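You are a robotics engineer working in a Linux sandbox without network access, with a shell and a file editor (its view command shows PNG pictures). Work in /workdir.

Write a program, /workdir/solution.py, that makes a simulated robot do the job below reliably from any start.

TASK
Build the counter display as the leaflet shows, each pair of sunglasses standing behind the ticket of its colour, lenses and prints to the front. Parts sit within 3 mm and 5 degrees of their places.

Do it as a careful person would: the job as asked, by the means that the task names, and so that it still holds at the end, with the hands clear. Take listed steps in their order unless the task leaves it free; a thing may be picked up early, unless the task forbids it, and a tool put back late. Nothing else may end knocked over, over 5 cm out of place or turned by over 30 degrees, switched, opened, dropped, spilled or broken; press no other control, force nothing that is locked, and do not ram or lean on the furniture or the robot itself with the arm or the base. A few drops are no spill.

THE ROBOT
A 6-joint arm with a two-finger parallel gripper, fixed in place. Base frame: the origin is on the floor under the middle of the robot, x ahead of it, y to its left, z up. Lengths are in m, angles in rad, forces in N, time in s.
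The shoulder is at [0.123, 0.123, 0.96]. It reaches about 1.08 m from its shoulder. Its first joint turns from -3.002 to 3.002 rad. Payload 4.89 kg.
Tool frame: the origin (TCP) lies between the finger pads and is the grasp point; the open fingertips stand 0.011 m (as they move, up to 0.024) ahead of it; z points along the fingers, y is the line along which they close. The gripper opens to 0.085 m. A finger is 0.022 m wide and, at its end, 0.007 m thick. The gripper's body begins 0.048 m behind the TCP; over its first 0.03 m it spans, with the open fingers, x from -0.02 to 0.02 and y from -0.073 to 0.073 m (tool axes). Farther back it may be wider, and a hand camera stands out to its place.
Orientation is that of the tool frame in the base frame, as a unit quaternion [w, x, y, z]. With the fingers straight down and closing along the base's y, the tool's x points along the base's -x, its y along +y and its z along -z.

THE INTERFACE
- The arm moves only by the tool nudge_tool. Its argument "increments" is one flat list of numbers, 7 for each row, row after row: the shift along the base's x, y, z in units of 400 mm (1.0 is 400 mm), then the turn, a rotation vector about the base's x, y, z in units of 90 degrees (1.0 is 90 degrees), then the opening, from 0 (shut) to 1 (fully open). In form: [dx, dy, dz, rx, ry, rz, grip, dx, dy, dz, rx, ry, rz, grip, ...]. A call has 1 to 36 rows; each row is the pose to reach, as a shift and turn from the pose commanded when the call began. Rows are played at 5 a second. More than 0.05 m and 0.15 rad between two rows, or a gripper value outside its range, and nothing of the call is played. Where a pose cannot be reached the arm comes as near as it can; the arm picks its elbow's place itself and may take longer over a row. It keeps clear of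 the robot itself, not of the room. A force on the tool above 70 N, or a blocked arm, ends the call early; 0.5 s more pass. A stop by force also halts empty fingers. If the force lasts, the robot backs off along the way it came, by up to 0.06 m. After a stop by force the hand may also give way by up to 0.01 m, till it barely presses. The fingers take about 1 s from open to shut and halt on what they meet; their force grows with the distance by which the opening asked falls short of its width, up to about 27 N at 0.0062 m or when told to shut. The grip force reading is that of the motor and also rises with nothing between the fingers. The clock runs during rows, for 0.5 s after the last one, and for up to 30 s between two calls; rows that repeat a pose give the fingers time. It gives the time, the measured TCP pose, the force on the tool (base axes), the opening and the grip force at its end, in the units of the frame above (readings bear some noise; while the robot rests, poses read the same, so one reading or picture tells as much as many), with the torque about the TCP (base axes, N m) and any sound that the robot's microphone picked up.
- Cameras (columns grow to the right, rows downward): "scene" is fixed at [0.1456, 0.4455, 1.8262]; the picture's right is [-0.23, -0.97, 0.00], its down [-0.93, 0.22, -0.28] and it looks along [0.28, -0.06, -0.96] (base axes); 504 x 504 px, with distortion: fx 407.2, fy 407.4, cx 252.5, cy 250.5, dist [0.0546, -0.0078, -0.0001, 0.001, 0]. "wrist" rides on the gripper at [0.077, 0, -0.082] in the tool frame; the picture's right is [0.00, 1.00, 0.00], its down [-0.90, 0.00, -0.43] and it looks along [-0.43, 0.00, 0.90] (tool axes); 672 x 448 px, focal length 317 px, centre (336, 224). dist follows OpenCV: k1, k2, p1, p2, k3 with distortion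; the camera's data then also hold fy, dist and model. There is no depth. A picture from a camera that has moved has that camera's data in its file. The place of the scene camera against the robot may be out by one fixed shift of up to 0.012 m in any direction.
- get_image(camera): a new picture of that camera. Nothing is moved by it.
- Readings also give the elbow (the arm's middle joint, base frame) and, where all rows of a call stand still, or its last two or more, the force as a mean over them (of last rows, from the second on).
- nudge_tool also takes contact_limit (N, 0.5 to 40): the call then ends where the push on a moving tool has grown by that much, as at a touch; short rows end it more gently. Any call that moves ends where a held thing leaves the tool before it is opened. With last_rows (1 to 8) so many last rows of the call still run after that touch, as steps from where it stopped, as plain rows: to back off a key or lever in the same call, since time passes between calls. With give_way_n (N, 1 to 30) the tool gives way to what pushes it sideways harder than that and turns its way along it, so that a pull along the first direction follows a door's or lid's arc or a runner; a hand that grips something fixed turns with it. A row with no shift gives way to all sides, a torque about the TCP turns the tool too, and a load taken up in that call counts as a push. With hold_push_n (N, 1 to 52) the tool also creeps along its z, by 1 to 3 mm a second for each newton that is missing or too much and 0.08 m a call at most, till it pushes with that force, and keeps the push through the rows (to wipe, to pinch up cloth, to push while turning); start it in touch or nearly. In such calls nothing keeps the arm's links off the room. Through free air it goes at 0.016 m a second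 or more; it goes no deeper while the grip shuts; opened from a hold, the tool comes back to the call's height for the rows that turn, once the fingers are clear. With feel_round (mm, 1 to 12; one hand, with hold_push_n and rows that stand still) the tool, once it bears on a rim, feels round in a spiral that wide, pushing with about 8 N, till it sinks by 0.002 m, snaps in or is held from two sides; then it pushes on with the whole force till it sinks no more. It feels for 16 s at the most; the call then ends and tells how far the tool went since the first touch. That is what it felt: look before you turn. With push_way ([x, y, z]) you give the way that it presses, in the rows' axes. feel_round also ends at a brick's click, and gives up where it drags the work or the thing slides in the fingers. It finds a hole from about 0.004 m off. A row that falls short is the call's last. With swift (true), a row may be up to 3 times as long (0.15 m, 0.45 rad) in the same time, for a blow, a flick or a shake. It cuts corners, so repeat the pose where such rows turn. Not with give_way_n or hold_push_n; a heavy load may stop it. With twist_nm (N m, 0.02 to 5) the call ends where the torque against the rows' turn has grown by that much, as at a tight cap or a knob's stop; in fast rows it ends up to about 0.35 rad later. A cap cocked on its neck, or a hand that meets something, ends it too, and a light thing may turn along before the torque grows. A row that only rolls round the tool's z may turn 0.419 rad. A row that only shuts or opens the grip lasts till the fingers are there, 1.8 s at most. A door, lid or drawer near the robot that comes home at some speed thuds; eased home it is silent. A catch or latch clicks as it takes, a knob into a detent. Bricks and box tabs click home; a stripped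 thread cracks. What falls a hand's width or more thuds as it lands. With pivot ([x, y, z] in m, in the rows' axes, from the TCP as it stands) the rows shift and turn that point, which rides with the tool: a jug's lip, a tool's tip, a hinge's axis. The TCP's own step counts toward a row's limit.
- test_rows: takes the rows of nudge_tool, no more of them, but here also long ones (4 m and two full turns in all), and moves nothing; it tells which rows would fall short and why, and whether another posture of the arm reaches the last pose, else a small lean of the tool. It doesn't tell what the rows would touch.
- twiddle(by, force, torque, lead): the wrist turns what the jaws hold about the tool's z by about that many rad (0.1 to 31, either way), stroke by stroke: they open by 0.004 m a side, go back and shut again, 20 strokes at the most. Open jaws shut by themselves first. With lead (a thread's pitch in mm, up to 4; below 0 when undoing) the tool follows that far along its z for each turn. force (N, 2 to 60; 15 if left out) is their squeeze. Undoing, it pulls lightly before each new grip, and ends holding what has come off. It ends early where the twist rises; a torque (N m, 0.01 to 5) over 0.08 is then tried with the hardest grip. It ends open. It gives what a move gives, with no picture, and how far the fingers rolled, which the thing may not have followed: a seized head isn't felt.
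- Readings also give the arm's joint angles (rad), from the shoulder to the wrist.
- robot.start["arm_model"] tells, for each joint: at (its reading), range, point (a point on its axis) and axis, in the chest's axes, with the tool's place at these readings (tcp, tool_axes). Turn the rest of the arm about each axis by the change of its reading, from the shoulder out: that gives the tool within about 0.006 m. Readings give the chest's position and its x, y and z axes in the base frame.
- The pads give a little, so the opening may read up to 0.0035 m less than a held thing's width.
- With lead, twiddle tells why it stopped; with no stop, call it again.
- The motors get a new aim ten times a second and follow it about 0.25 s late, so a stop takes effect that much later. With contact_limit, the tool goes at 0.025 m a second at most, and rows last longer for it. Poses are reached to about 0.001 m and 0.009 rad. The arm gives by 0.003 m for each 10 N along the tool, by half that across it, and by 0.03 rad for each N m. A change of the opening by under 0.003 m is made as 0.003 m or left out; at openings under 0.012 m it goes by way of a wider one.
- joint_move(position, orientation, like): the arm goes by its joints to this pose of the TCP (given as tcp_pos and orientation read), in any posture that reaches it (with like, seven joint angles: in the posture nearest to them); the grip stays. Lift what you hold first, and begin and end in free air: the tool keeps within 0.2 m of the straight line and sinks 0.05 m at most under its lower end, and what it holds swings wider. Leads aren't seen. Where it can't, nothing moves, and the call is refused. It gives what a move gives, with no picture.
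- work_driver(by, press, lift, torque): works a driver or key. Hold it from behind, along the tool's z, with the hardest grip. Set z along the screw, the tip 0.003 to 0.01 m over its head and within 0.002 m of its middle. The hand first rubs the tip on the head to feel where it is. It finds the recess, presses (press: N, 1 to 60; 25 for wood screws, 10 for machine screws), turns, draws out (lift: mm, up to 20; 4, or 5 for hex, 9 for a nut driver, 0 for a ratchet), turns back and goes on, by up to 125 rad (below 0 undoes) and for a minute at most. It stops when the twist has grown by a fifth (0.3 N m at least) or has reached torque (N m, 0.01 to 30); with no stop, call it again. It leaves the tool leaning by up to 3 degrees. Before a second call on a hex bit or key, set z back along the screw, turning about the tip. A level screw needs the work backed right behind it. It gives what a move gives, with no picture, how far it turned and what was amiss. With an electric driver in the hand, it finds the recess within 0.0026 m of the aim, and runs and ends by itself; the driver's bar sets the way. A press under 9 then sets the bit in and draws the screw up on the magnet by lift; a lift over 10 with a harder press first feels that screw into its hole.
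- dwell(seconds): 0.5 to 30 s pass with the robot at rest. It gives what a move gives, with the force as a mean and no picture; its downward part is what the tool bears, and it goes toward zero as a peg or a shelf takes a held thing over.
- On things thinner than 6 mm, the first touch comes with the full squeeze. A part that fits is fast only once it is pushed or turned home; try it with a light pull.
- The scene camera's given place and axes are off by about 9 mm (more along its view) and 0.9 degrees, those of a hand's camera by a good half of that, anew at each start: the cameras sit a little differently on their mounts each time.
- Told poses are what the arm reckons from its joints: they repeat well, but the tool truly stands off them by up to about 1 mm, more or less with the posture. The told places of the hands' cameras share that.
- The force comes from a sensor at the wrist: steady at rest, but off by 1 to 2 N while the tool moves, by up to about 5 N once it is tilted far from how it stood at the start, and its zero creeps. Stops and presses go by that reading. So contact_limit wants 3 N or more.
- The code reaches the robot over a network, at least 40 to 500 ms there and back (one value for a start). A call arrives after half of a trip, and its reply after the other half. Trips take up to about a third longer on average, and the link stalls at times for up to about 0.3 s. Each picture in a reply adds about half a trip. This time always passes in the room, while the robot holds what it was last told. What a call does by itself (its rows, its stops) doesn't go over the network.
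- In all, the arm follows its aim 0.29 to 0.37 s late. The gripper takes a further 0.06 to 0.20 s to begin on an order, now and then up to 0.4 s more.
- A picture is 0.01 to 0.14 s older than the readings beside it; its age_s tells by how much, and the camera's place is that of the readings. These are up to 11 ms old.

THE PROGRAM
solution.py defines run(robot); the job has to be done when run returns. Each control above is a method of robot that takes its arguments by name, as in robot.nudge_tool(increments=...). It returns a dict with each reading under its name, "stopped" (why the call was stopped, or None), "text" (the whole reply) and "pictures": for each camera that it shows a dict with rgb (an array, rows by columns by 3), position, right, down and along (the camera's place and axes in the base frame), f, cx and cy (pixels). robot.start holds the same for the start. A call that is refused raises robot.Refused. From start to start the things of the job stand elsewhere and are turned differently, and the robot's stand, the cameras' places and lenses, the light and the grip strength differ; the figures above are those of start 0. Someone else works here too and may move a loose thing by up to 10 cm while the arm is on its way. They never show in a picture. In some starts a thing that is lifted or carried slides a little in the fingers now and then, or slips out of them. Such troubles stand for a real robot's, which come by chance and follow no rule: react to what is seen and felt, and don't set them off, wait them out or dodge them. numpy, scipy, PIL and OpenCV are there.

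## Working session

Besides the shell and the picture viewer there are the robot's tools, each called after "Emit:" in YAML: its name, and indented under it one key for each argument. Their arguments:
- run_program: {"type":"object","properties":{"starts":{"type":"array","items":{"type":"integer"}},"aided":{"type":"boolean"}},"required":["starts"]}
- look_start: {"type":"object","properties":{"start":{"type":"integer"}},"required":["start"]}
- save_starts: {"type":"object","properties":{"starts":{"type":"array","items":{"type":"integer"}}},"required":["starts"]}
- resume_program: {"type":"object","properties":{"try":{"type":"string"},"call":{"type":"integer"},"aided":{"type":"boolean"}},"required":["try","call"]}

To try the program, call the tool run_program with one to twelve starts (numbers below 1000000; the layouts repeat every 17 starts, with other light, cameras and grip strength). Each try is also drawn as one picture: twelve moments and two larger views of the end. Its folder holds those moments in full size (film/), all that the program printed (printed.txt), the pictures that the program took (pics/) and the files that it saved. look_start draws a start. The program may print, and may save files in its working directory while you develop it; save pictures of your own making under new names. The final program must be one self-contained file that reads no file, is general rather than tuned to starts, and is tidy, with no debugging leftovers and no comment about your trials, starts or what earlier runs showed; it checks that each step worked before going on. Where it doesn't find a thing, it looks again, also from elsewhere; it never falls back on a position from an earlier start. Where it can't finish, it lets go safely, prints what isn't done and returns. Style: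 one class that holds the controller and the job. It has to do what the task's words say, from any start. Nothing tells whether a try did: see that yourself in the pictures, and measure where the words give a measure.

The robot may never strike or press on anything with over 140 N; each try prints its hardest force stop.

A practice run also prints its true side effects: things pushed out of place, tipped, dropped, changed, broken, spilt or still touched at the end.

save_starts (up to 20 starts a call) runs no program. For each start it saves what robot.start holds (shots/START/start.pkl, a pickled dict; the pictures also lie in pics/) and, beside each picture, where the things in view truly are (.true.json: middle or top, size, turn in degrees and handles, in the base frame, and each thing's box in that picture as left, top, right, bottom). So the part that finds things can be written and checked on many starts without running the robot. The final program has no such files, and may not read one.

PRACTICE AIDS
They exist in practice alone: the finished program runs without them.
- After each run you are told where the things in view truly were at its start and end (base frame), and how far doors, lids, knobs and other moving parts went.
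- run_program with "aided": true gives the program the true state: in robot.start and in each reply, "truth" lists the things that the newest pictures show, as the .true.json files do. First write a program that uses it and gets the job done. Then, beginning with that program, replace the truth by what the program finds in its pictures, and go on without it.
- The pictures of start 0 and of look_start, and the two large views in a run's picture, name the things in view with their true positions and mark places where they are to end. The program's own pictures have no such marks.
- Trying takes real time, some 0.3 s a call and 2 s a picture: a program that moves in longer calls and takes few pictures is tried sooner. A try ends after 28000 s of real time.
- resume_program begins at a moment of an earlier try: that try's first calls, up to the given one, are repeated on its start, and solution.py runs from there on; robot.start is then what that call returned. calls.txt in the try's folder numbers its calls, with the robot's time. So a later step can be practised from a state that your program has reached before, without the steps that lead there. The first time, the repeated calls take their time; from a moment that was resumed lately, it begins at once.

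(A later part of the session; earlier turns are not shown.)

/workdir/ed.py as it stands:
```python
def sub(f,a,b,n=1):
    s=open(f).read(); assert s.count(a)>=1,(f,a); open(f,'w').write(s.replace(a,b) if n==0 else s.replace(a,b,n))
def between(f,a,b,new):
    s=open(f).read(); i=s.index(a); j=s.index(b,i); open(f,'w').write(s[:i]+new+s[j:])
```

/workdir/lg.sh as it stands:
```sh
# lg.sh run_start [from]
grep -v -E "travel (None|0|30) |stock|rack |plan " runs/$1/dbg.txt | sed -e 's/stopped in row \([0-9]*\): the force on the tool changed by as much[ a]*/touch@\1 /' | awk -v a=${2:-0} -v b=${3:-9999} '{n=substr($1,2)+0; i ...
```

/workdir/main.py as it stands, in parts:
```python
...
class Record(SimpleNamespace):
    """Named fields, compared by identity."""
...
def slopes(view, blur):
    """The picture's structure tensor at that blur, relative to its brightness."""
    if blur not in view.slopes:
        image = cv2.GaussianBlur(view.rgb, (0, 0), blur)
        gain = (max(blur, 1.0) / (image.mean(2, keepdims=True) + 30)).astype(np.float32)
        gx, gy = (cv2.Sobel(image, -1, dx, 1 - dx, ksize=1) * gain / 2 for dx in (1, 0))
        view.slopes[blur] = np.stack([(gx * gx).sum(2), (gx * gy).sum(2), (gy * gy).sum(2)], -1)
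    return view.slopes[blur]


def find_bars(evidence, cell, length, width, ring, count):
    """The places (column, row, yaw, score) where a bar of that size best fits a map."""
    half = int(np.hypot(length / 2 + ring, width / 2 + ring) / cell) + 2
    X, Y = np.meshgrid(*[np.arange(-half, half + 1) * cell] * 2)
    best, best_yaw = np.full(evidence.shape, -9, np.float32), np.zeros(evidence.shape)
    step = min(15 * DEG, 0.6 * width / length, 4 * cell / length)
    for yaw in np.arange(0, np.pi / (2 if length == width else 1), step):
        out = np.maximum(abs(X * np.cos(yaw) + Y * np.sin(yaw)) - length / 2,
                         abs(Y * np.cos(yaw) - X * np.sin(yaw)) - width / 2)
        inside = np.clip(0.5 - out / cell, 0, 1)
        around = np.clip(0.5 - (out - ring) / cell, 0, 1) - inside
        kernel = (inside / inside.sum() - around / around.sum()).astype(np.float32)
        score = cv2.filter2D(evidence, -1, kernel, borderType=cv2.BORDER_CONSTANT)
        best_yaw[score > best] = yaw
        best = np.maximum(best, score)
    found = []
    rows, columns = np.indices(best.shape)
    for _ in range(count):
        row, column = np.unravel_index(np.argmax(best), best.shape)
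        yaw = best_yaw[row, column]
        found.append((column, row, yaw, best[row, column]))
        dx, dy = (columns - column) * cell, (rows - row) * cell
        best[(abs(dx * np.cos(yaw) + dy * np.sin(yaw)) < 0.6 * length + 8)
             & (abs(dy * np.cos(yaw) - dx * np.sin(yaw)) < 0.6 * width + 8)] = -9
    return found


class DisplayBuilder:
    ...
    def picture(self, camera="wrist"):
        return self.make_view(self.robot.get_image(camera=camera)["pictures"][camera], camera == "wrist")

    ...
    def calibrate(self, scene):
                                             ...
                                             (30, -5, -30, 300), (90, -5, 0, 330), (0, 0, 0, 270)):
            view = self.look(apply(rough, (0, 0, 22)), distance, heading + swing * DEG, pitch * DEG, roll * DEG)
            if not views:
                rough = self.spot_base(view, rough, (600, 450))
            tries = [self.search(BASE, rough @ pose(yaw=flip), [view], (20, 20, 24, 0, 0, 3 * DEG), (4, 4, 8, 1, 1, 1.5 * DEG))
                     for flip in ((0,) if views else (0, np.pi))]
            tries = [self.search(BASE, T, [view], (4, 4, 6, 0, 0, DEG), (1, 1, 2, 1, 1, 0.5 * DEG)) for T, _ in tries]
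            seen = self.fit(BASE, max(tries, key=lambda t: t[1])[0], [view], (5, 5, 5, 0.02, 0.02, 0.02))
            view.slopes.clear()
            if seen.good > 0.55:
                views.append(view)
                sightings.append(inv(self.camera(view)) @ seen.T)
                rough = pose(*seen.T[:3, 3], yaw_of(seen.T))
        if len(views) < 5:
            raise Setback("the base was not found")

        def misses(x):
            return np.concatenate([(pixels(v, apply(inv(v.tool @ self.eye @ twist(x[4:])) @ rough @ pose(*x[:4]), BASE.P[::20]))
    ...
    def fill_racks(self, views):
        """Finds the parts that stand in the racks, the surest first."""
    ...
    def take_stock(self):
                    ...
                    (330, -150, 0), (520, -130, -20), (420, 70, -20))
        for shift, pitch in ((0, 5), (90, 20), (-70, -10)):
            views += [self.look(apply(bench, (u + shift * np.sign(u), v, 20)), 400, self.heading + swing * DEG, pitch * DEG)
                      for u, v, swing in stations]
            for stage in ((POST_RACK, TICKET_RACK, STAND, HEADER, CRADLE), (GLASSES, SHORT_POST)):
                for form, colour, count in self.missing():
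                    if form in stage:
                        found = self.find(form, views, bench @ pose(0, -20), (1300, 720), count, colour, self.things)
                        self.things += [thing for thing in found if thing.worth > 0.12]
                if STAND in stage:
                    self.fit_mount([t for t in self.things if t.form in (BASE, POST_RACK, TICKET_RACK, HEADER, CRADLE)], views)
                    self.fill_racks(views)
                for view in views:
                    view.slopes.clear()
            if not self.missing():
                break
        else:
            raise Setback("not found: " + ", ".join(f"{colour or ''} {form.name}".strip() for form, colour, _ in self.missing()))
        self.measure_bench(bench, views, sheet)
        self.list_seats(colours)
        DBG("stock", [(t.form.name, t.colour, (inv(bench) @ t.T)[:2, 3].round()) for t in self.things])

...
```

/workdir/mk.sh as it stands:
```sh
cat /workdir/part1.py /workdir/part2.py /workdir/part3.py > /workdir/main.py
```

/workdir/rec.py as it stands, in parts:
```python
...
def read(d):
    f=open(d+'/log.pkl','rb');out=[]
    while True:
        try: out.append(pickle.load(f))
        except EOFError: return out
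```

Emit:
run_program:
  starts: [119,120,121,122,123,124,125,126,127,128,129,130]
  aided: true

```text
start 119: the program did not end by itself; ended at 48 s after 33 calls; force stops 0; side effects: none; picture: runs/056_start119/film.png
truly, at the start (base frame, m): display base middle [0.502, 0.636, 0.751], turned -45.0 degrees; short post middle [0.904, 0.445, 0.763], turned 64.0 degrees; display cradle middle [0.144, 0.652, 0.751], turned 128.0 degrees; blue ticket middle [0.368, 0.41, 0.757], turned -52.0 degrees; blue sunglasses middle [0.699, 0.359, 0.764], turned -47.0 degrees; short post middle [0.495, 0.35, 0.763], turned 111.0 degrees; display cradle middle [0.191, 0.722, 0.751], turned -44.0 degrees; yellow ticket middle [0.331, 0.457, 0.757], turned -52.0 degrees; yellow sunglasses middle [0.725, 0.448, 0.764], turned -24.0 degrees; tall post middle [0.77, 0.206, 0.794], turned -39.0 degrees; display cradle middle [0.264, 0.787, 0.751], turned -45.0 degrees; pink ticket middle [0.294, 0.504, 0.757], turned -52.0 degrees; pink sunglasses middle [0.594, 0.216, 0.764], turned 106.0 degrees; tall post middle [0.802, 0.245, 0.794], turned -39.0 degrees; display cradle middle [0.376, 0.881, 0.751], turned 63.0 degrees; green ticket middle [0.405, 0.363, 0.757], turned -52.0 degrees
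truly, at the end (base frame, m): display base middle [0.502, 0.636, 0.751], turned -45.0 degrees; short post middle [0.904, 0.445, 0.763], turned 64.0 degrees; display cradle middle [0.144, 0.652, 0.751], turned 128.0 degrees; blue ticket middle [0.368, 0.41, 0.757], turned -52.0 degrees; blue sunglasses middle [0.699, 0.359, 0.764], turned -47.0 degrees; short post middle [0.495, 0.35, 0.763], turned 111.0 degrees; display cradle middle [0.191, 0.722, 0.751], turned -44.0 degrees; yellow ticket middle [0.331, 0.457, 0.757], turned -52.0 degrees; yellow sunglasses middle [0.725, 0.448, 0.764], turned -24.0 degrees; tall post middle [0.77, 0.206, 0.794], turned -39.0 degrees; display cradle middle [0.264, 0.787, 0.751], turned -45.0 degrees; pink ticket middle [0.294, 0.504, 0.757], turned -52.0 degrees; pink sunglasses middle [0.594, 0.216, 0.764], turned 106.0 degrees; tall post middle [0.802, 0.245, 0.794], turned -39.0 degrees; display cradle middle [0.376, 0.881, 0.751], turned 63.0 degrees; green sunglasses middle [0.676, 0.305, 0.764], turned -37.0 degrees

start 120: the program ran to its end; ended at 1435 s after 621 calls; force stops 0; side effects: none; picture: runs/056_start120/film.png
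truly, at the start (base frame, m): display base middle [0.661, 0.541, 0.751], turned -48.0 degrees; short post middle [0.916, 0.009, 0.763], turned -103.0 degrees; display cradle middle [0.294, 0.584, 0.751], turned 142.0 degrees; blue ticket middle [0.557, 0.323, 0.757], turned -38.0 degrees; blue sunglasses middle [0.861, 0.281, 0.764], turned -44.0 degrees; short post middle [0.83, 0.162, 0.763], turned -104.0 degrees; display cradle middle [0.349, 0.692, 0.751], turned -41.0 degrees; yellow ticket middle [0.51, 0.36, 0.757], turned -38.0 degrees; yellow sunglasses middle [0.944, 0.339, 0.764], turned -15.0 degrees; tall post middle [0.897, 0.12, 0.794], turned -42.0 degrees; display cradle middle [0.462, 0.748, 0.751], turned -55.0 degrees; pink ticket middle [0.463, 0.397, 0.757], turned -38.0 degrees; pink sunglasses middle [0.677, 0.16, 0.764], turned -47.0 degrees; tall post middle [0.93, 0.157, 0.794], turned -42.0 degrees; display cradle middle [0.478, 0.928, 0.751], turned -32.0 degrees; green ticket middle [0.604, 0.286, 0.757], turned -38.0 degrees
truly, at the end (base frame, m): display base middle [0.639, 0.523, 0.751], turned -48.0 degrees; display cradle middle [0.591, 0.593, 0.843], turned -48.0 degrees; blue ticket middle [0.522, 0.532, 0.809], turned -48.0 degrees; blue sunglasses middle [0.542, 0.55, 0.822], turned -49.0 degrees; display cradle middle [0.65, 0.419, 0.793], turned -48.0 degrees; yellow ticket middle [0.636, 0.406, 0.809], turned -48.0 degrees; yellow sunglasses middle [0.655, 0.425, 0.822], turned -50.0 degrees; tall post middle [0.594, 0.596, 0.794], turned -48.0 degrees; display cradle middle [0.537, 0.545, 0.793], turned -48.0 degrees; pink ticket middle [0.576, 0.58, 0.859], turned -48.0 degrees; pink sunglasses middle [0.595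, 0.597, 0.872], turned -50.0 degrees; tall post middle [0.708, 0.47, 0.794], turned 42.0 degrees; display cradle middle [0.704, 0.466, 0.843], turned -48.0 degrees; green ticket middle [0.689, 0.453, 0.859], turned -48.0 degrees; green sunglasses middle [0.709, 0.471, 0.872], turned -48.0 degrees; grooved upright middle [0.644, 0.628, 0.829], turned -48.0 degrees

start 121: the program ran to its end; ended at 1420 s after 619 calls; force stops 0; side effects: none; picture: runs/056_start121/film.png
truly, at the start (base frame, m): display base middle [0.572, 0.646, 0.751], turned -40.0 degrees; short post middle [0.87, 0.246, 0.763], turned -169.0 degrees; display cradle middle [0.149, 0.735, 0.751], turned -44.0 degrees; blue ticket middle [0.395, 0.455, 0.757], turned -38.0 degrees; blue sunglasses middle [0.737, 0.419, 0.764], turned -48.0 degrees; short post middle [0.823, 0.164, 0.763], turned -64.0 degrees; display cradle middle [0.259, 0.738, 0.751], turned -38.0 degrees; yellow ticket middle [0.348, 0.492, 0.757], turned -38.0 degrees; yellow sunglasses middle [0.824, 0.504, 0.764], turned -51.0 degrees; tall post middle [0.768, 0.272, 0.794], turned -44.0 degrees; display cradle middle [0.33, 0.826, 0.751], turned -63.0 degrees; pink ticket middle [0.3, 0.528, 0.757], turned -38.0 degrees; pink sunglasses middle [0.577, 0.272, 0.764], turned -75.0 degrees; tall post middle [0.803, 0.308, 0.794], turned -44.0 degrees; display cradle middle [0.428, 0.945, 0.751], turned 35.0 degrees; green ticket middle [0.443, 0.419, 0.757], turned -38.0 degrees
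truly, at the end (base frame, m): display base middle [0.544, 0.611, 0.751], turned -40.0 degrees; display cradle middle [0.57, 0.51, 0.793], turned -40.0 degrees; blue ticket middle [0.426, 0.603, 0.809], turned -39.0 degrees; blue sunglasses middle [0.443, 0.622, 0.822], turned -40.0 degrees; display cradle middle [0.615, 0.565, 0.843], turned -40.0 degrees; yellow ticket middle [0.557, 0.495, 0.809], turned -40.0 degrees; yellow sunglasses middle [0.573, 0.514, 0.822], turned -41.0 degrees; tall post middle [0.489, 0.678, 0.794], turned -40.0 degrees; display cradle middle [0.438, 0.618, 0.793], turned -39.0 degrees; pink ticket middle [0.473, 0.658, 0.859], turned -40.0 degrees; pink sunglasses middle [0.489, 0.679, 0.872], turned -40.0 degrees; tall post middle [0.619, 0.569, 0.794], turned 50.0 degrees; display cradle middle [0.485, 0.673, 0.843], turned -40.0 degrees; green ticket middle [0.524, 0.482, 0.752], turned -39.0 degrees; green sunglasses middle [0.62, 0.57, 0.872], turned -39.0 degrees; grooved upright middle [0.534, 0.716, 0.829], turned 140.0 degrees
Not done: step 7, green ticket: no grasp was found for the ticket.

start 122: the program ran to its end; ended at 1462 s after 614 calls; force stops 0; side effects: none; picture: runs/056_start122/film.png
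truly, at the start (base frame, m): display base middle [0.568, 0.59, 0.751], turned -46.0 degrees; short post middle [0.546, 0.404, 0.763], turned -129.0 degrees; display cradle middle [0.217, 0.665, 0.751], turned -38.0 degrees; blue ticket middle [0.41, 0.414, 0.757], turned -44.0 degrees; blue sunglasses middle [0.769, 0.342, 0.764], turned -50.0 degrees; short post middle [0.962, 0.45, 0.763], turned 154.0 degrees; display cradle middle [0.282, 0.722, 0.751], turned -50.0 degrees; yellow ticket middle [0.367, 0.455, 0.757], turned -44.0 degrees; yellow sunglasses middle [0.816, 0.422, 0.764], turned -48.0 degrees; tall post middle [0.784, 0.189, 0.794], turned -44.0 degrees; display cradle middle [0.341, 0.785, 0.751], turned -43.0 degrees; pink ticket middle [0.323, 0.497, 0.757], turned -44.0 degrees; pink sunglasses middle [0.627, 0.241, 0.764], turned -8.0 degrees; tall post middle [0.819, 0.225, 0.794], turned -44.0 degrees; display cradle middle [0.455, 0.868, 0.751], turned -147.0 degrees; green ticket middle [0.454, 0.373, 0.757], turned -44.0 degrees
truly, at the end (base frame, m): display base middle [0.568, 0.59, 0.751], turned -46.0 degrees; display cradle middle [0.583, 0.487, 0.793], turned -45.0 degrees; blue ticket middle [0.45, 0.594, 0.809], turned -46.0 degrees; blue sunglasses middle [0.469, 0.612, 0.822], turned -47.0 degrees; display cradle middle [0.464, 0.607, 0.793], turned -46.0 degrees; yellow ticket middle [0.569, 0.473, 0.809], turned -46.0 degrees; yellow sunglasses middle [0.588, 0.492, 0.822], turned -47.0 degrees; tall post middle [0.52, 0.662, 0.794], turned -46.0 degrees; display cradle middle [0.515, 0.658, 0.843], turned -46.0 degrees; pink ticket middle [0.502, 0.644, 0.859], turned -45.0 degrees; pink sunglasses middle [0.521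, 0.663, 0.872], turned -48.0 degrees; tall post middle [0.639, 0.54, 0.794], turned 44.0 degrees; display cradle middle [0.635, 0.536, 0.843], turned -46.0 degrees; green ticket middle [0.621, 0.523, 0.859], turned -46.0 degrees; green sunglasses middle [0.639, 0.541, 0.872], turned -45.0 degrees; grooved upright middle [0.568, 0.695, 0.829], turned 134.0 degrees

start 123: the program ran to its end; ended at 1467 s after 598 calls; force stops 0; side effects: none; picture: runs/056_start123/film.png
truly, at the start (base frame, m): display base middle [0.668, 0.539, 0.751], turned -47.0 degrees; short post middle [0.665, 0.276, 0.763], turned -137.0 degrees; display cradle middle [0.26, 0.683, 0.751], turned 141.0 degrees; blue ticket middle [0.508, 0.39, 0.757], turned -38.0 degrees; blue sunglasses middle [0.835, 0.301, 0.764], turned -45.0 degrees; short post middle [0.898, 0.465, 0.763], turned -3.0 degrees; display cradle middle [0.358, 0.555, 0.751], turned 60.0 degrees; yellow ticket middle [0.461, 0.428, 0.757], turned -38.0 degrees; yellow sunglasses middle [0.868, 0.343, 0.764], turned -47.0 degrees; tall post middle [0.926, 0.152, 0.794], turned -30.0 degrees; display cradle middle [0.392, 0.712, 0.751], turned -44.0 degrees; pink ticket middle [0.414, 0.465, 0.757], turned -38.0 degrees; pink sunglasses middle [0.633, 0.232, 0.764], turned -42.0 degrees; tall post middle [0.951, 0.195, 0.794], turned -30.0 degrees; display cradle middle [0.472, 0.815, 0.751], turned 30.0 degrees; green ticket middle [0.555, 0.353, 0.757], turned -38.0 degrees
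truly, at the end (base frame, m): display base middle [0.645, 0.517, 0.751], turned -47.0 degrees; display cradle middle [0.543, 0.537, 0.793], turned -47.0 degrees; blue ticket middle [0.528, 0.524, 0.809], turned -47.0 degrees; blue sunglasses middle [0.547, 0.541, 0.822], turned -48.0 degrees; display cradle middle [0.658, 0.413, 0.793], turned -47.0 degrees; yellow ticket middle [0.644, 0.4, 0.809], turned -47.0 degrees; yellow sunglasses middle [0.663, 0.417, 0.822], turned -48.0 degrees; tall post middle [0.599, 0.59, 0.794], turned -47.0 degrees; display cradle middle [0.711, 0.461, 0.843], turned -47.0 degrees; pink ticket middle [0.58, 0.573, 0.859], turned -47.0 degrees; pink sunglasses middle [0.6, 0.59, 0.872], turned -48.0 degrees; tall post middle [0.715, 0.465, 0.794], turned 43.0 degrees; display cradle middle [0.594, 0.586, 0.843], turned -47.0 degrees; green ticket middle [0.696, 0.448, 0.859], turned -47.0 degrees; green sunglasses middle [0.716, 0.466, 0.872], turned -47.0 degrees; grooved upright middle [0.648, 0.622, 0.829], turned -47.0 degrees

start 124: the program ran to its end; ended at 1310 s after 551 calls; force stops 0; side effects: none; picture: runs/056_start124/film.png
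truly, at the start (base frame, m): display base middle [0.797, 0.038, 0.751], turned -90.0 degrees; short post middle [0.679, -0.248, 0.763], turned -113.0 degrees; display cradle middle [0.572, 0.382, 0.751], turned 93.0 degrees; blue ticket middle [0.558, 0.064, 0.757], turned -84.0 degrees; blue sunglasses middle [0.746, -0.235, 0.764], turned -90.0 degrees; short post middle [0.841, -0.206, 0.763], turned 98.0 degrees; display cradle middle [0.674, 0.336, 0.751], turned -90.0 degrees; yellow ticket middle [0.551, 0.124, 0.757], turned -84.0 degrees; yellow sunglasses middle [0.926, -0.234, 0.764], turned -123.0 degrees; tall post middle [0.706, -0.405, 0.794], turned -83.0 degrees; display cradle middle [0.766, 0.375, 0.751], turned -83.0 degrees; pink ticket middle [0.545, 0.183, 0.757], turned -84.0 degrees; pink sunglasses middle [0.579, -0.161, 0.764], turned -90.0 degrees; tall post middle [0.756, -0.399, 0.794], turned -83.0 degrees; display cradle middle [0.926, 0.374, 0.751], turned -167.0 degrees; green ticket middle [0.564, 0.004, 0.757], turned -84.0 degrees
truly, at the end (base frame, m): display base middle [0.797, 0.038, 0.751], turned -90.0 degrees; display cradle middle [0.734, -0.046, 0.793], turned -90.0 degrees; blue ticket middle [0.716, 0.124, 0.809], turned -91.0 degrees; blue sunglasses middle [0.742, 0.123, 0.822], turned -92.0 degrees; display cradle middle [0.808, 0.122, 0.843], turned -90.0 degrees; yellow ticket middle [0.715, -0.046, 0.809], turned -90.0 degrees; yellow sunglasses middle [0.741, -0.047, 0.822], turned -90.0 degrees; tall post middle [0.813, 0.123, 0.794], turned -90.0 degrees; display cradle middle [0.736, 0.124, 0.793], turned -91.0 degrees; pink ticket middle [0.788, 0.122, 0.859], turned -91.0 degrees; pink sunglasses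 middle [0.815, 0.123, 0.872], turned -92.0 degrees; tall post middle [0.812, -0.047, 0.794], turned 0.0 degrees; display cradle middle [0.807, -0.047, 0.843], turned -90.0 degrees; green ticket middle [0.788, -0.047, 0.859], turned -90.0 degrees; green sunglasses middle [0.812, -0.048, 0.872], turned -90.0 degrees; grooved upright middle [0.871, 0.113, 0.829], turned 90.0 degrees

start 125: the simulator could not run this start; take another

start 126: the program ran to its end; ended at 1344 s after 551 calls; force stops 0; side effects: none; picture: runs/056_start126/film.png
truly, at the start (base frame, m): display base middle [0.565, 0.52, 0.751], turned -44.0 degrees; short post middle [0.708, 0.115, 0.763], turned -164.0 degrees; display cradle middle [0.203, 0.6, 0.751], turned -41.0 degrees; blue ticket middle [0.444, 0.348, 0.757], turned -39.0 degrees; blue sunglasses middle [0.765, 0.285, 0.764], turned 142.0 degrees; short post middle [0.655, 0.119, 0.763], turned -134.0 degrees; display cradle middle [0.258, 0.663, 0.751], turned -45.0 degrees; yellow ticket middle [0.397, 0.386, 0.757], turned -39.0 degrees; yellow sunglasses middle [0.872, 0.357, 0.764], turned -71.0 degrees; tall post middle [0.862, 0.13, 0.794], turned -50.0 degrees; display cradle middle [0.343, 0.716, 0.751], turned -52.0 degrees; pink ticket middle [0.35, 0.423, 0.757], turned -39.0 degrees; pink sunglasses middle [0.582, 0.2, 0.764], turned -33.0 degrees; tall post middle [0.9, 0.163, 0.794], turned -50.0 degrees; display cradle middle [0.437, 0.878, 0.751], turned -118.0 degrees; green ticket middle [0.491, 0.311, 0.757], turned -39.0 degrees
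truly, at the end (base frame, m): display base middle [0.565, 0.52, 0.751], turned -44.0 degrees; display cradle middle [0.462, 0.534, 0.793], turned -44.0 degrees; blue ticket middle [0.449, 0.52, 0.809], turned -43.0 degrees; blue sunglasses middle [0.466, 0.538, 0.822], turned -45.0 degrees; display cradle middle [0.511, 0.586, 0.843], turned -44.0 degrees; yellow ticket middle [0.571, 0.402, 0.809], turned -44.0 degrees; yellow sunglasses middle [0.588, 0.421, 0.822], turned -45.0 degrees; tall post middle [0.515, 0.59, 0.794], turned -43.0 degrees; display cradle middle [0.585, 0.417, 0.793], turned -44.0 degrees; pink ticket middle [0.497, 0.572, 0.859], turned -44.0 degrees; pink sunglasses middle [0.516, 0.59, 0.872], turned -45.0 degrees; tall post middle [0.638, 0.473, 0.794], turned 46.0 degrees; display cradle middle [0.634, 0.469, 0.843], turned -43.0 degrees; green ticket middle [0.62, 0.455, 0.859], turned -43.0 degrees; green sunglasses middle [0.638, 0.473, 0.872], turned -43.0 degrees; grooved upright middle [0.562, 0.625, 0.829], turned -43.0 degrees

start 127: the program ran to its end; ended at 1391 s after 607 calls; force stops 0; side effects: none; picture: runs/056_start127/film.png
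truly, at the start (base frame, m): display base middle [0.503, 0.61, 0.751], turned -39.0 degrees; short post middle [0.642, 0.199, 0.763], turned -84.0 degrees; display cradle middle [0.158, 0.661, 0.751], turned -49.0 degrees; blue ticket middle [0.373, 0.398, 0.757], turned -47.0 degrees; blue sunglasses middle [0.707, 0.374, 0.764], turned -48.0 degrees; short post middle [0.508, 0.401, 0.763], turned -69.0 degrees; display cradle middle [0.211, 0.731, 0.751], turned -49.0 degrees; yellow ticket middle [0.332, 0.442, 0.757], turned -47.0 degrees; yellow sunglasses middle [0.823, 0.453, 0.764], turned -40.0 degrees; tall post middle [0.843, 0.233, 0.794], turned -40.0 degrees; display cradle middle [0.281, 0.806, 0.751], turned -44.0 degrees; pink ticket middle [0.291, 0.486, 0.757], turned -47.0 degrees; pink sunglasses middle [0.559, 0.267, 0.764], turned 160.0 degrees; tall post middle [0.876, 0.271, 0.794], turned -40.0 degrees; display cradle middle [0.392, 0.893, 0.751], turned 74.0 degrees; green ticket middle [0.413, 0.353, 0.757], turned -47.0 degrees
truly, at the end (base frame, m): display base middle [0.503, 0.61, 0.751], turned -39.0 degrees; display cradle middle [0.53, 0.509, 0.793], turned -39.0 degrees; blue ticket middle [0.386, 0.601, 0.809], turned -39.0 degrees; blue sunglasses middle [0.403, 0.621, 0.822], turned -40.0 degrees; display cradle middle [0.576, 0.565, 0.843], turned -39.0 degrees; yellow ticket middle [0.518, 0.494, 0.809], turned -39.0 degrees; yellow sunglasses middle [0.534, 0.515, 0.822], turned -41.0 degrees; tall post middle [0.447, 0.676, 0.794], turned -39.0 degrees; display cradle middle [0.398, 0.617, 0.793], turned -39.0 degrees; pink ticket middle [0.432, 0.656, 0.859], turned -39.0 degrees; pink sunglasses middle [0.448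, 0.677, 0.872], turned -41.0 degrees; tall post middle [0.579, 0.569, 0.794], turned 51.0 degrees; display cradle middle [0.444, 0.672, 0.843], turned -39.0 degrees; green ticket middle [0.563, 0.549, 0.859], turned -39.0 degrees; green sunglasses middle [0.58, 0.57, 0.872], turned -39.0 degrees; grooved upright middle [0.492, 0.715, 0.829], turned -39.0 degrees

start 128: the program ran to its end; ended at 1350 s after 563 calls; force stops 0; side effects: none; picture: runs/056_start128/film.png
truly, at the start (base frame, m): display base middle [0.552, 0.587, 0.751], turned -48.0 degrees; short post middle [0.942, 0.313, 0.763], turned -117.0 degrees; display cradle middle [0.202, 0.607, 0.751], turned 132.0 degrees; blue ticket middle [0.392, 0.375, 0.757], turned -45.0 degrees; blue sunglasses middle [0.687, 0.342, 0.764], turned -58.0 degrees; short post middle [0.994, 0.278, 0.763], turned -79.0 degrees; display cradle middle [0.232, 0.697, 0.751], turned -40.0 degrees; yellow ticket middle [0.349, 0.417, 0.757], turned -45.0 degrees; yellow sunglasses middle [0.806, 0.418, 0.764], turned -73.0 degrees; tall post middle [0.781, 0.181, 0.794], turned -45.0 degrees; display cradle middle [0.305, 0.742, 0.751], turned -48.0 degrees; pink ticket middle [0.306, 0.46, 0.757], turned -45.0 degrees; pink sunglasses middle [0.589, 0.217, 0.764], turned 159.0 degrees; tall post middle [0.817, 0.216, 0.794], turned -45.0 degrees; display cradle middle [0.384, 0.823, 0.751], turned 100.0 degrees; green ticket middle [0.434, 0.333, 0.757], turned -45.0 degrees
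truly, at the end (base frame, m): display base middle [0.552, 0.587, 0.751], turned -48.0 degrees; display cradle middle [0.504, 0.657, 0.843], turned -48.0 degrees; blue ticket middle [0.435, 0.596, 0.809], turned -48.0 degrees; blue sunglasses middle [0.454, 0.613, 0.822], turned -49.0 degrees; display cradle middle [0.562, 0.483, 0.793], turned -48.0 degrees; yellow ticket middle [0.548, 0.47, 0.809], turned -48.0 degrees; yellow sunglasses middle [0.568, 0.487, 0.822], turned -50.0 degrees; tall post middle [0.508, 0.661, 0.794], turned -48.0 degrees; display cradle middle [0.617, 0.53, 0.843], turned -48.0 degrees; pink ticket middle [0.489, 0.644, 0.859], turned -48.0 degrees; pink sunglasses middle [0.509, 0.66, 0.872], turned -50.0 degrees; tall post middle [0.621, 0.534, 0.794], turned 42.0 degrees; display cradle middle [0.45, 0.609, 0.793], turned -48.0 degrees; green ticket middle [0.602, 0.517, 0.859], turned -49.0 degrees; green sunglasses middle [0.622, 0.534, 0.872], turned -48.0 degrees; grooved upright middle [0.557, 0.692, 0.829], turned 132.0 degrees

start 129: the simulator could not run this start; take another

start 130: the program ran to its end; ended at 1451 s after 559 calls; force stops 0; side effects: none; picture: runs/056_start130/film.png
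truly, at the start (base frame, m): display base middle [0.532, 0.659, 0.751], turned 140.0 degrees; short post middle [0.84, 0.194, 0.763], turned -2.0 degrees; display cradle middle [0.223, 0.644, 0.751], turned -58.0 degrees; blue ticket middle [0.39, 0.454, 0.757], turned -47.0 degrees; blue sunglasses middle [0.738, 0.392, 0.764], turned -48.0 degrees; short post middle [0.883, 0.528, 0.763], turned 107.0 degrees; display cradle middle [0.238, 0.761, 0.751], turned -45.0 degrees; yellow ticket middle [0.349, 0.498, 0.757], turned -47.0 degrees; yellow sunglasses middle [0.766, 0.469, 0.764], turned 120.0 degrees; tall post middle [0.765, 0.237, 0.794], turned -43.0 degrees; display cradle middle [0.299, 0.823, 0.751], turned -45.0 degrees; pink ticket middle [0.308, 0.542, 0.757], turned -47.0 degrees; pink sunglasses middle [0.58, 0.32, 0.764], turned 127.0 degrees; tall post middle [0.8, 0.273, 0.794], turned -43.0 degrees; display cradle middle [0.389, 0.918, 0.751], turned 117.0 degrees; green ticket middle [0.431, 0.411, 0.757], turned -47.0 degrees
truly, at the end (base frame, m): display base middle [0.532, 0.659, 0.751], turned 140.0 degrees; display cradle middle [0.636, 0.651, 0.793], turned 140.0 degrees; blue ticket middle [0.649, 0.666, 0.809], turned 140.0 degrees; blue sunglasses middle [0.632, 0.647, 0.822], turned 138.0 degrees; display cradle middle [0.461, 0.706, 0.843], turned 140.0 degrees; yellow ticket middle [0.52, 0.776, 0.809], turned 140.0 degrees; yellow sunglasses middle [0.504, 0.756, 0.822], turned 138.0 degrees; tall post middle [0.586, 0.592, 0.794], turned 49.0 degrees; display cradle middle [0.507, 0.761, 0.793], turned 140.0 degrees; pink ticket middle [0.602, 0.612, 0.859], turned 140.0 degrees; pink sunglasses middle [0.586,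 0.591, 0.872], turned 139.0 degrees; tall post middle [0.457, 0.702, 0.794], turned -40.0 degrees; display cradle middle [0.59, 0.596, 0.843], turned 140.0 degrees; green ticket middle [0.473, 0.721, 0.859], turned 140.0 degrees; green sunglasses middle [0.456, 0.702, 0.872], turned 140.0 degrees; grooved upright middle [0.541, 0.554, 0.829], turned 140.0 degrees
```

```bash
cd /workdir; python3 sm.py 056 | grep -v -E "mirror ins -?[01] \| #[0-9]+ NOTE square -?0... False \| #[0-9]+ NOTE end -?[012]\...* -?0...$" | cut -c1-330 | head -70
```

```text
== 056_start119 
  truth n=11 bad=11 short post [ 112. -151.   -6.] yaw-24 tilt0; display cradle [-190.    0.  -42.] yaw0 tilt0; blue ticket [ -20. -173.  -52.] yaw-7 tilt0
== 056_start120 
   ins  | #35 draw [-22.5 -20.2 0.00] 10.00
  #88 mirror ins 150 -0 | #102 NOTE square 0.14 False | #104 NOTE end 2.00 0.06 | #122 NOTE square 1.06 True | #129 NOTE square -0.23 False | #131 NOTE end 2.00 0.05
  #148 header ins  | #163 SETBACK the header left the fingers
  #163 header ins -1 | #170 NOTE recover (0.94 0.56 1084 None [-3.88 -3.93 -0.26] [0.00 -0.00 1.00]) (0.94 0.56 1084 None [-3.88 -3.9
  #369 cradle ins 0 | #371 draw [-56.6 -92.0 -0.06] 30.0
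  truth n=15 bad=1 yellow sunglasses [-1.  2.  0.] yaw-2 tilt0
== 056_start121 Not done: step 7, green ticket: no grasp was found for the ticket.
   ins  | #35 draw [-29.4 -35.4 0.00] 10.00
  #91 mirror ins 2 | #106 NOTE square 2.47 False | #108 NOTE end -2.00 0.31
  #179 tall post ins 1 | #189 slid x0.1 z13.6 r0 g0.89
  #353 ticket blue ins  | #364 SETBACK the ticket left the fingers
  #364 ticket blue ins 7 | #371 NOTE recover (0.77 0.59 372 ticket rack [-0.31 -0.80 4.89] [-0.00 0.00 1.00]) (0.74 0.51 372 ticket rack 
  #452 ticket green ins  | #465 SETBACK the ticket left the fingers
  #465 ticket green ins  | #472 NOTE recover (0.80 0.50 193 None [133.5 -116.3 -87.0] [0.00 -0.00 1.00]) (0.79 0.48 223 None [115.3 -103. | #478 NOTE recover (0.89 0.55 476 None [-144.7 107.8 -20.1] [-0.00 0.00 1.00]) (0.68 0.47 472 None [-140.1 103. | #484 NOTE recover (0.81 0.55 540 None [0.42 -0.41 0.28] [-0.00 0.00 1.00])
  truth n=15 bad=1 green ticket [-17. -30. -57.] yaw1 tilt0
== 056_start122 
  #82 mirror ins 0 | #98 NOTE square 2.94 False | #105 NOTE square 0.07 False | #107 NOTE end 12.8 0.03
  #246 cradle ins  | #250 SETBACK the cradle is no longer where it was
  #250 cradle ins 0 | #252 moved? cradle None 0.25 848 0.78 29.8
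  #344 ticket blue ins  | #355 SETBACK the ticket left the fingers
  #371 ticket blue ins 6 | #378 NOTE recover (0.83 0.58 372 ticket rack [0.63 0.04 4.88] [-0.00 0.00 1.00]) (0.84 0.50 381 ticket rack [0
  #486 sunglasses blue ins 2 | #498 slid x3.2 z-0.2 r-2 g0.75
  #560 sunglasses green ins 7 2 | #570 slid x-0.5 z1.9 r11 g0.49 | #584 slid x0.3 z2.1 r3 g0.78 | #602 draw [2.50 2.45 0.00] 5.00
  truth n=15 bad=0 
== 056_start123 
   ins  | #35 draw [-24.4 -22.8 0.00] 10.00
  #483 sunglasses yellow ins  | #487 SETBACK the sunglasses is no longer where it was
  #487 sunglasses yellow ins  | #494 NOTE recover (0.56 0.46 1997 None [39.5 55.1 -9.64] [0.00 1.00 -0.00]) (0.57 0.45 1999 None [39.4 55.2 -9 | #500 NOTE recover (0.58 0.48 2027 None [-0.11 -0.26 0.17] [0.00 1.00 -0.00]) (0.58 0.48 2027 None [-0.02 -0.27 | #500 NOTE stand up 19.9 [-0.00 0.00 1.00] [-475.7 -318.7] [[0.28 -0.96
  #515 sunglasses yellow ins 2 | #522 NOTE recover (0.77 0.55 2083 None [0.57 0.53 0.55] [0.00 -0.00 1.00]) (0.77 0.55 2083 None [0.57 0.53 0.5
  truth n=16 bad=0 
== 056_start124 
  truth n=15 bad=0 
== 056_start125 
  truth n=11 bad=11 short post [ 286. -142.   -6.] yaw14 tilt0; display cradle [-195.   58.  -42.] yaw-6 tilt0; blue ticket [ -14. -130.  -52.] yaw-5 tilt0
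== 056_start126 
  truth n=16 bad=0 
== 056_start127 
  #85 mirror ins 3 | #100 NOTE square -0.01 False | #102 NOTE end 11.6 0.09
  #361 ticket yellow ins  | #372 SETBACK the ticket left the fingers
  #388 ticket yellow ins 7 | #395 NOTE recover (0.83 0.62 373 ticket rack [-0.14 0.30 4.55] [-0.00 -0.00 1.00]) (0.86 0.54 377 ticket rack 
  #531 sunglasses pink ins  | #540 SETBACK the fingers did not get hold of the sunglasses
  #540 sunglasses pink ins 2 | #542 moved? sunglasses pink 0.26 607 0.73 69.3 | #549 NOTE recover (0.72 0.54 2096 None [0.05 0.09 0.30] [0.00 -0.00 1.00]) (0.71 0.54 2096 None [0.05 0.08 0.2 | #562 slid x3.8 z-0.7 r-3 g0.84
  truth n=15 bad=0 
== 056_start128 
  truth n=16 bad=0 
== 056_start129 
  truth n=11 bad=11 short post [348.  59.  -6.] yaw8 tilt0; display cradle [-207.   68.  -42.] yaw-25 tilt0; blue ticket [  -0. -155.  -52.] yaw-7 tilt0
== 056_start130 
  truth n=15 bad=0 
```

```bash
cd /workdir && for s in 119 125 129; do echo == $s; ls runs/056_start$s | tr '\n' ' '; cat runs/056_start$s/printed.txt | tail -5; tail -3 runs/056_start$s/dbg.txt | cut -c1-200; tail -2 runs/056_start$s/calls.txt; ls -l --time-style=full-iso runs/056_start$s/dbg.txt; done; free -m; df -h . | tail -1; du -sh runs; dmesg 2>/dev/null | tail -5; ps aux --sort=-rss | head -5 | cut -c1-200
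```

```text
== 119
calls.txt dbg.txt film film.png fits.pkl log.pkl pics printed.txt solution.py #33 rack tall post 0.24 False
#33 rack upright 0.20 False
#33 rack upright 0.13 False
32 48.1 s nudge_tool
33 48.2 s get_image
-rw-r--r-- 1 agent agent 1274 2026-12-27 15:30:27.989284900 +0000 runs/056_start119/dbg.txt
== 125
dbg.txt fits.pkl log.pkl pics printed.txt solution.py #29 travel None 0 42.0 [60.0 60.0]
#31 travel None 0 42.0 [60.0 60.0]
#33 travel None 0 42.0 [60.0 60.0]
-rw-r--r-- 1 agent agent 643 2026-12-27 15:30:38.477285342 +0000 runs/056_start125/dbg.txt
== 129
dbg.txt fits.pkl log.pkl pics printed.txt solution.py #35 rack upright 0.20 False
#35 rack tall post 0.18 False
#35 rack upright 0.14 False
-rw-r--r-- 1 agent agent 1114 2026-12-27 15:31:31.245287568 +0000 runs/056_start129/dbg.txt
               total        used        free      shared  buff/cache   available
Mem:            3984         400        1906          13        1940        3583
Swap:              0           0           0
/dev/vda        252G   27G   55G  34% /
25G	runs
USER       PID %CPU %MEM    VSZ   RSS TTY      STAT START   TIME COMMAND
root         1  0.5  0.3  67796 15384 ?        S<Ll 04:59   3:56 /process_api --firecracker-init --addr 0.0.0.0:2024 --max-ws-buffer-size 32768 --block-local-connections --log-vsock-port 5002 --contro
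agent    30473  0.0  0.1   7112  4224 ?        R    16:02   0:00 ps aux --sort=-rss
agent      446  0.0  0.0   6380  3868 ?        Ss   04:59   0:01 bash /dev/fd/3tail: cannot open 'runs/056_start125/calls.txt' for reading: No such file or directory
tail: cannot open 'runs/056_start129/calls.txt' for reading: No such file or directory
```

```bash
cd /workdir && cat rec.py; cat rp.py | head -30; sed -n 255,280p part2.py
```

```text
import pickle,sys
class Rec:
    def __init__(s,robot): s._r=robot; s.start=robot.start; s.Refused=robot.Refused; s.f=open('log.pkl','wb'); pickle.dump(('start',{},robot.start),s.f); s.n=0
    def __getattr__(s,name):
        def call(**kw):
            r=getattr(s._r,name)(**kw); s.n+=1; pickle.dump((name,kw,r),s.f); s.f.flush(); return r
        return call
def read(d):
    f=open(d+'/log.pkl','rb');out=[]
    while True:
        try: out.append(pickle.load(f))
        except EOFError: return out
# rp.py runs... : replay stock-taking from the log, print margins of the finds
import sys,glob,pickle,time,numpy as np,main,dbg
from main import *
class Replay:
    class Refused(Exception): pass
    def __init__(s,d):
        s.f=open(d+'/log.pkl','rb');s.start=pickle.load(s.f)[2];s.last=s.start;s.n=0
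    def next_picture(s):
        while True:
            a,k,r=pickle.load(s.f);s.n+=1
            if a=='get_image': return r
            s.last=r
class C(DisplayBuilder):
    def travel(s,*a,**k): pass
    def move(s,*a,**k): return True
    def look(s,*a,**k):
        r=s.robot.next_picture();s.take_reading(s.robot.last)
        return s.make_view(r['pictures']['wrist'],True)
def replay(d,cls=C):
    c=cls(Replay(d));c.take_stock();return c
if __name__=='__main__':
    class D(C):
        def find(s,form,views,frame,size,count,colour=None,others=()):
            found=[]
            for T,score in s.bars(form,views,[s.tone(v,colour or form.tone) for v in views],frame,size,count+8):
                if score>0.15 and len(found)<count+2 and not any(overlap(form,T,o) for o in others):
                    seen=s.refine(form,T,s.best_views(views,form,T),colour,others)
                    if form.name in WATCH: print('   ',form.name,(inv(frame)@seen.T)[:2,3].round(),'score %.2f good %.2f n %d'%(score,seen.good,seen.count))
                    if s.convincing(form,seen): found.append(thing_at(form,seen.T,colour,worth=seen.good*score))
            kept=[]
    def make_view(self, picture, on_hand):
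        told = np.eye(4)
        told[:3, :3] = Rotation.from_matrix(np.array([picture[k] for k in ("right", "down", "along")]).T).as_matrix()
        told[:3, 3] = np.array(picture["position"]) * 1000
        rgb = picture["rgb"].astype(np.float32)
        view = Record(rgb=rgb, smooth=cv2.GaussianBlur(rgb, (0, 0), 0.6), f=picture["f"], dist=picture.get("dist"),
                      centre=np.array([picture["cx"], picture["cy"]]) - 0.5, slopes={}, tones={}, told=told, tool=None,
                      hand=hand_boxes(self.gap + 2 * bool(self.held))[:14])
        if on_hand:
            self.tool[:3, :3] = (told @ inv(MOUNT))[:3, :3]
            view.tool = self.tool.copy()
            if self.held:
                self.held.T = self.tool @ self.grip
        DBG.view(self, view)
        return view

    def camera(self, view):
        return view.told if view.tool is None else view.tool @ self.eye

    def project(self, view, T, P):
        """The pixels of points in the frame T, and which of them the picture shows past the fingers."""
        C = apply(inv(self.camera(view)) @ T, P)
        uv = pixels(view, C)
        return uv, (C[..., 2] > 20) & in_picture(view, uv) & (sample(self.past_fingers(view), uv) > 0.9)

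    def past_fingers(self, view):
```

```bash
cd /workdir && cat > e_c.py <<'E'
from ed import *
sub('part1.py',"image = cv2.GaussianBlur(view.rgb, (0, 0), blur)","image = cv2.GaussianBlur(np.float32(view.rgb), (0, 0), blur)")
sub('part1.py','''def find_bars(''','''def forget(views):
    """Frees the maps that were worked out from the views."""
    for view in views:
        view.slopes.clear()
        view.tones.clear()


def find_bars(''')
sub('part2.py','''        rgb = picture["rgb"].astype(np.float32)
        view = Record(rgb=rgb, smooth=cv2.GaussianBlur(rgb, (0, 0), 0.6), f=picture["f"], dist=picture.get("dist"),
''','''        rgb = picture["rgb"]
        view = Record(rgb=rgb, smooth=cv2.GaussianBlur(np.float32(rgb), (0, 0), 0.6), f=picture["f"], dist=picture.get("dist"),
''')
f='part3.py'
sub(f,"            view.slopes.clear()\n            if seen.good > 0.55:","            forget([view])\n            if seen.good > 0.55:")
sub(f,'''if thing.worth > 0.12]
''','''if thing.worth > 0.12]
                        forget(views)
''')
sub(f,'''                    self.fill_racks(views)
                for view in views:
                    view.slopes.clear()
''','''                    self.fill_racks(views)
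                    forget(views)
''')
E
python3 e_c.py && sh mk.sh && python3 mem.py runs/056_start124 | tail -12; grep -n "\.rgb" main.py | cut -c1-150
```

```text
find ticket rack 256 256 0.6
find mirror stand 248 256 0.5
find header 253 256 0.6
find cradle 263 263 1.9
fit_mount  228 263 1.0
fill_racks  295 295 2.3
find sunglasses 242 295 0.6
find sunglasses 249 295 1.4
find sunglasses 242 295 0.7
find sunglasses 252 295 2.7
find short post 260 295 0.8
measure_bench  232 295 0.1
359:    h, w = view.rgb.shape[:2]
390:        image = cv2.GaussianBlur(np.float32(view.rgb), (0, 0), blur)
713:            mask = view.tones["free"] = np.ones(view.rgb.shape[:2], np.float32)
```

```bash
cd /workdir && sh lg.sh 056_start120 100 125 | grep -v -E "travel" | cut -c1-170; sh lg.sh 056_start121 452 490 | grep -v -E "travel" | cut -c1-200; python3 - <<'E'
import cv2,numpy as np,rec
ims=[]
for d,ns in(('056_start127',[102]),('056_start122',[107]),('056_start120',[104]),('056_start121',[484])):
    L=rec.read('runs/'+d)
    for n in ns: ims.append(L[n][2]['pictures']['wrist']['rgb'][...,::-1])
z=[cv2.resize(i[:224,224:448],None,fx=2,fy=2,interpolation=cv2.INTER_CUBIC) for i in ims[:3]]
cv2.imwrite('v/a.png',np.vstack([np.hstack(z),np.hstack([ims[3],L[482][2]['pictures']['wrist']['rgb'][...,::-1]])]))
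E
```

```text
#102   move touch@20 [0.36 0.02 6.14] gap 4.00 F [0.20 -0.30 0.70] ()
#102 rested [0.20 -0.30 0.70] [-0.29 0.39 0.14]
#102 NOTE square 0.14 False
#104 NOTE end 2.00 0.06
#108 base 0.77 435 [0.73 -0.90 -0.41] -0.02
#108 carrier upright 0.55 114 [-0.24 1.10 -0.10] [0.19 -0.10 0.12]
#108 carrier upright 0.63 180 [0.69 0.63 0.14] [0.05 0.00 0.32]
#112 align [0.30 0.40 -0.05]
#113 align [-0.30 -0.20 0.15]
#114 align [-0.10 -0.20 -0.25]
#115   move touch@6 [0.30 0.30 96.2] gap 4.00 F [0.20 -0.60 0.40] ()
#115 insert (0 0) 150.2 [0.20 -0.60 0.40] [-0.20 0.44 150.2]
#122   move touch@19 [-0.23 0.17 7.06] gap 4.00 F [0.40 -0.40 0.70] ()
#122 rested [0.40 -0.40 0.70] [-0.29 -0.06 1.06]
#122 NOTE square 1.06 True
#452 base 0.88 159 [0.34 0.23 0.23] 0.05
#452 placed cradle 1263 (0.91 0.71 [0.39 0.61 -0.14] [0.08 -0.16 -0.13]) (0.91 0.71 [0.39 0.61 -0.14] [0.08 -0.16 -0.13])
#452 placed ticket 283 (0.87 0.54 [0.57 -0.59 0.04] [-0.18 0.57 1.21]) (0.90 0.56 [0.47 0.04 -0.19] [2.27 1.09 0.74])
#452 ===== ticket green [85.0 -9.50 107.0]
#456 lettering ticket green 88.8 15.5 True
#456 grasp 8.96 [0.00 0.00 39.4] 0.00 25.0
#458 pregrasp 0.88 74 [0.00 -0.00 0.00] [-0.00 0.00 -0.00]
#461 gripped 3.20 3.00 [-0.20 0.60 0.30] [0.26 0.34 -0.64]
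#462 anchor 0.78 106 [0.02 0.81 -0.00] 0.02
#464 held ticket  (0.32 0.95 [-0.13 0.06 0.04] -0.02) 
#465   move stopped in row 10: the held thing left the tool; the command [-11.3 -8.74 0.33] gap 0.00 F [-0.60 0.40 -0.20] (heard: thud)
#465 SETBACK the ticket left the fingers
#465 ===== ticket green [85.0 -9.50 107.0]
#472 base 0.75 592 [0.12 -0.67 -0.09] 0.05
#472 NOTE recover (0.80 0.50 193 None [133.5 -116.3 -87.0] [0.00 -0.00 1.00]) (0.79 0.48 223 None [115.3 -103.3 -80.7] [-1.00 -0.00 0.00]) (0.56 0.52 211 None [135.3 -117
#478 NOTE recover (0.89 0.55 476 None [-144.7 107.8 -20.1] [-0.00 0.00 1.00]) (0.68 0.47 472 None [-140.1 103.8 -13.5] [-1.00 0.00 -0.00]) (0.58 0.45 471 None [-16.7 -9.8
#484 base 0.84 524 [-0.24 0.27 -0.03] 0.07
#484 NOTE recover (0.81 0.55 540 None [0.42 -0.41 0.28] [-0.00 0.00 1.00]) (0.80 0.55 540 None [0.31 -0.40 0.51] [-0.00 0.00 1.00]) (0.69 0.47 549 None [0.66 0.69 0.41] [
#486 lettering ticket green 79.6 15.5 True
#486 SETBACK no grasp was found for the ticket
#486 ===== ticket green [85.0 -9.50 107.0]
#490 lettering ticket green 81.1 14.5 True
#490 SETBACK no grasp was found for the ticket
#490 ===== ticket green [85.0 -9.50 107.0]
```

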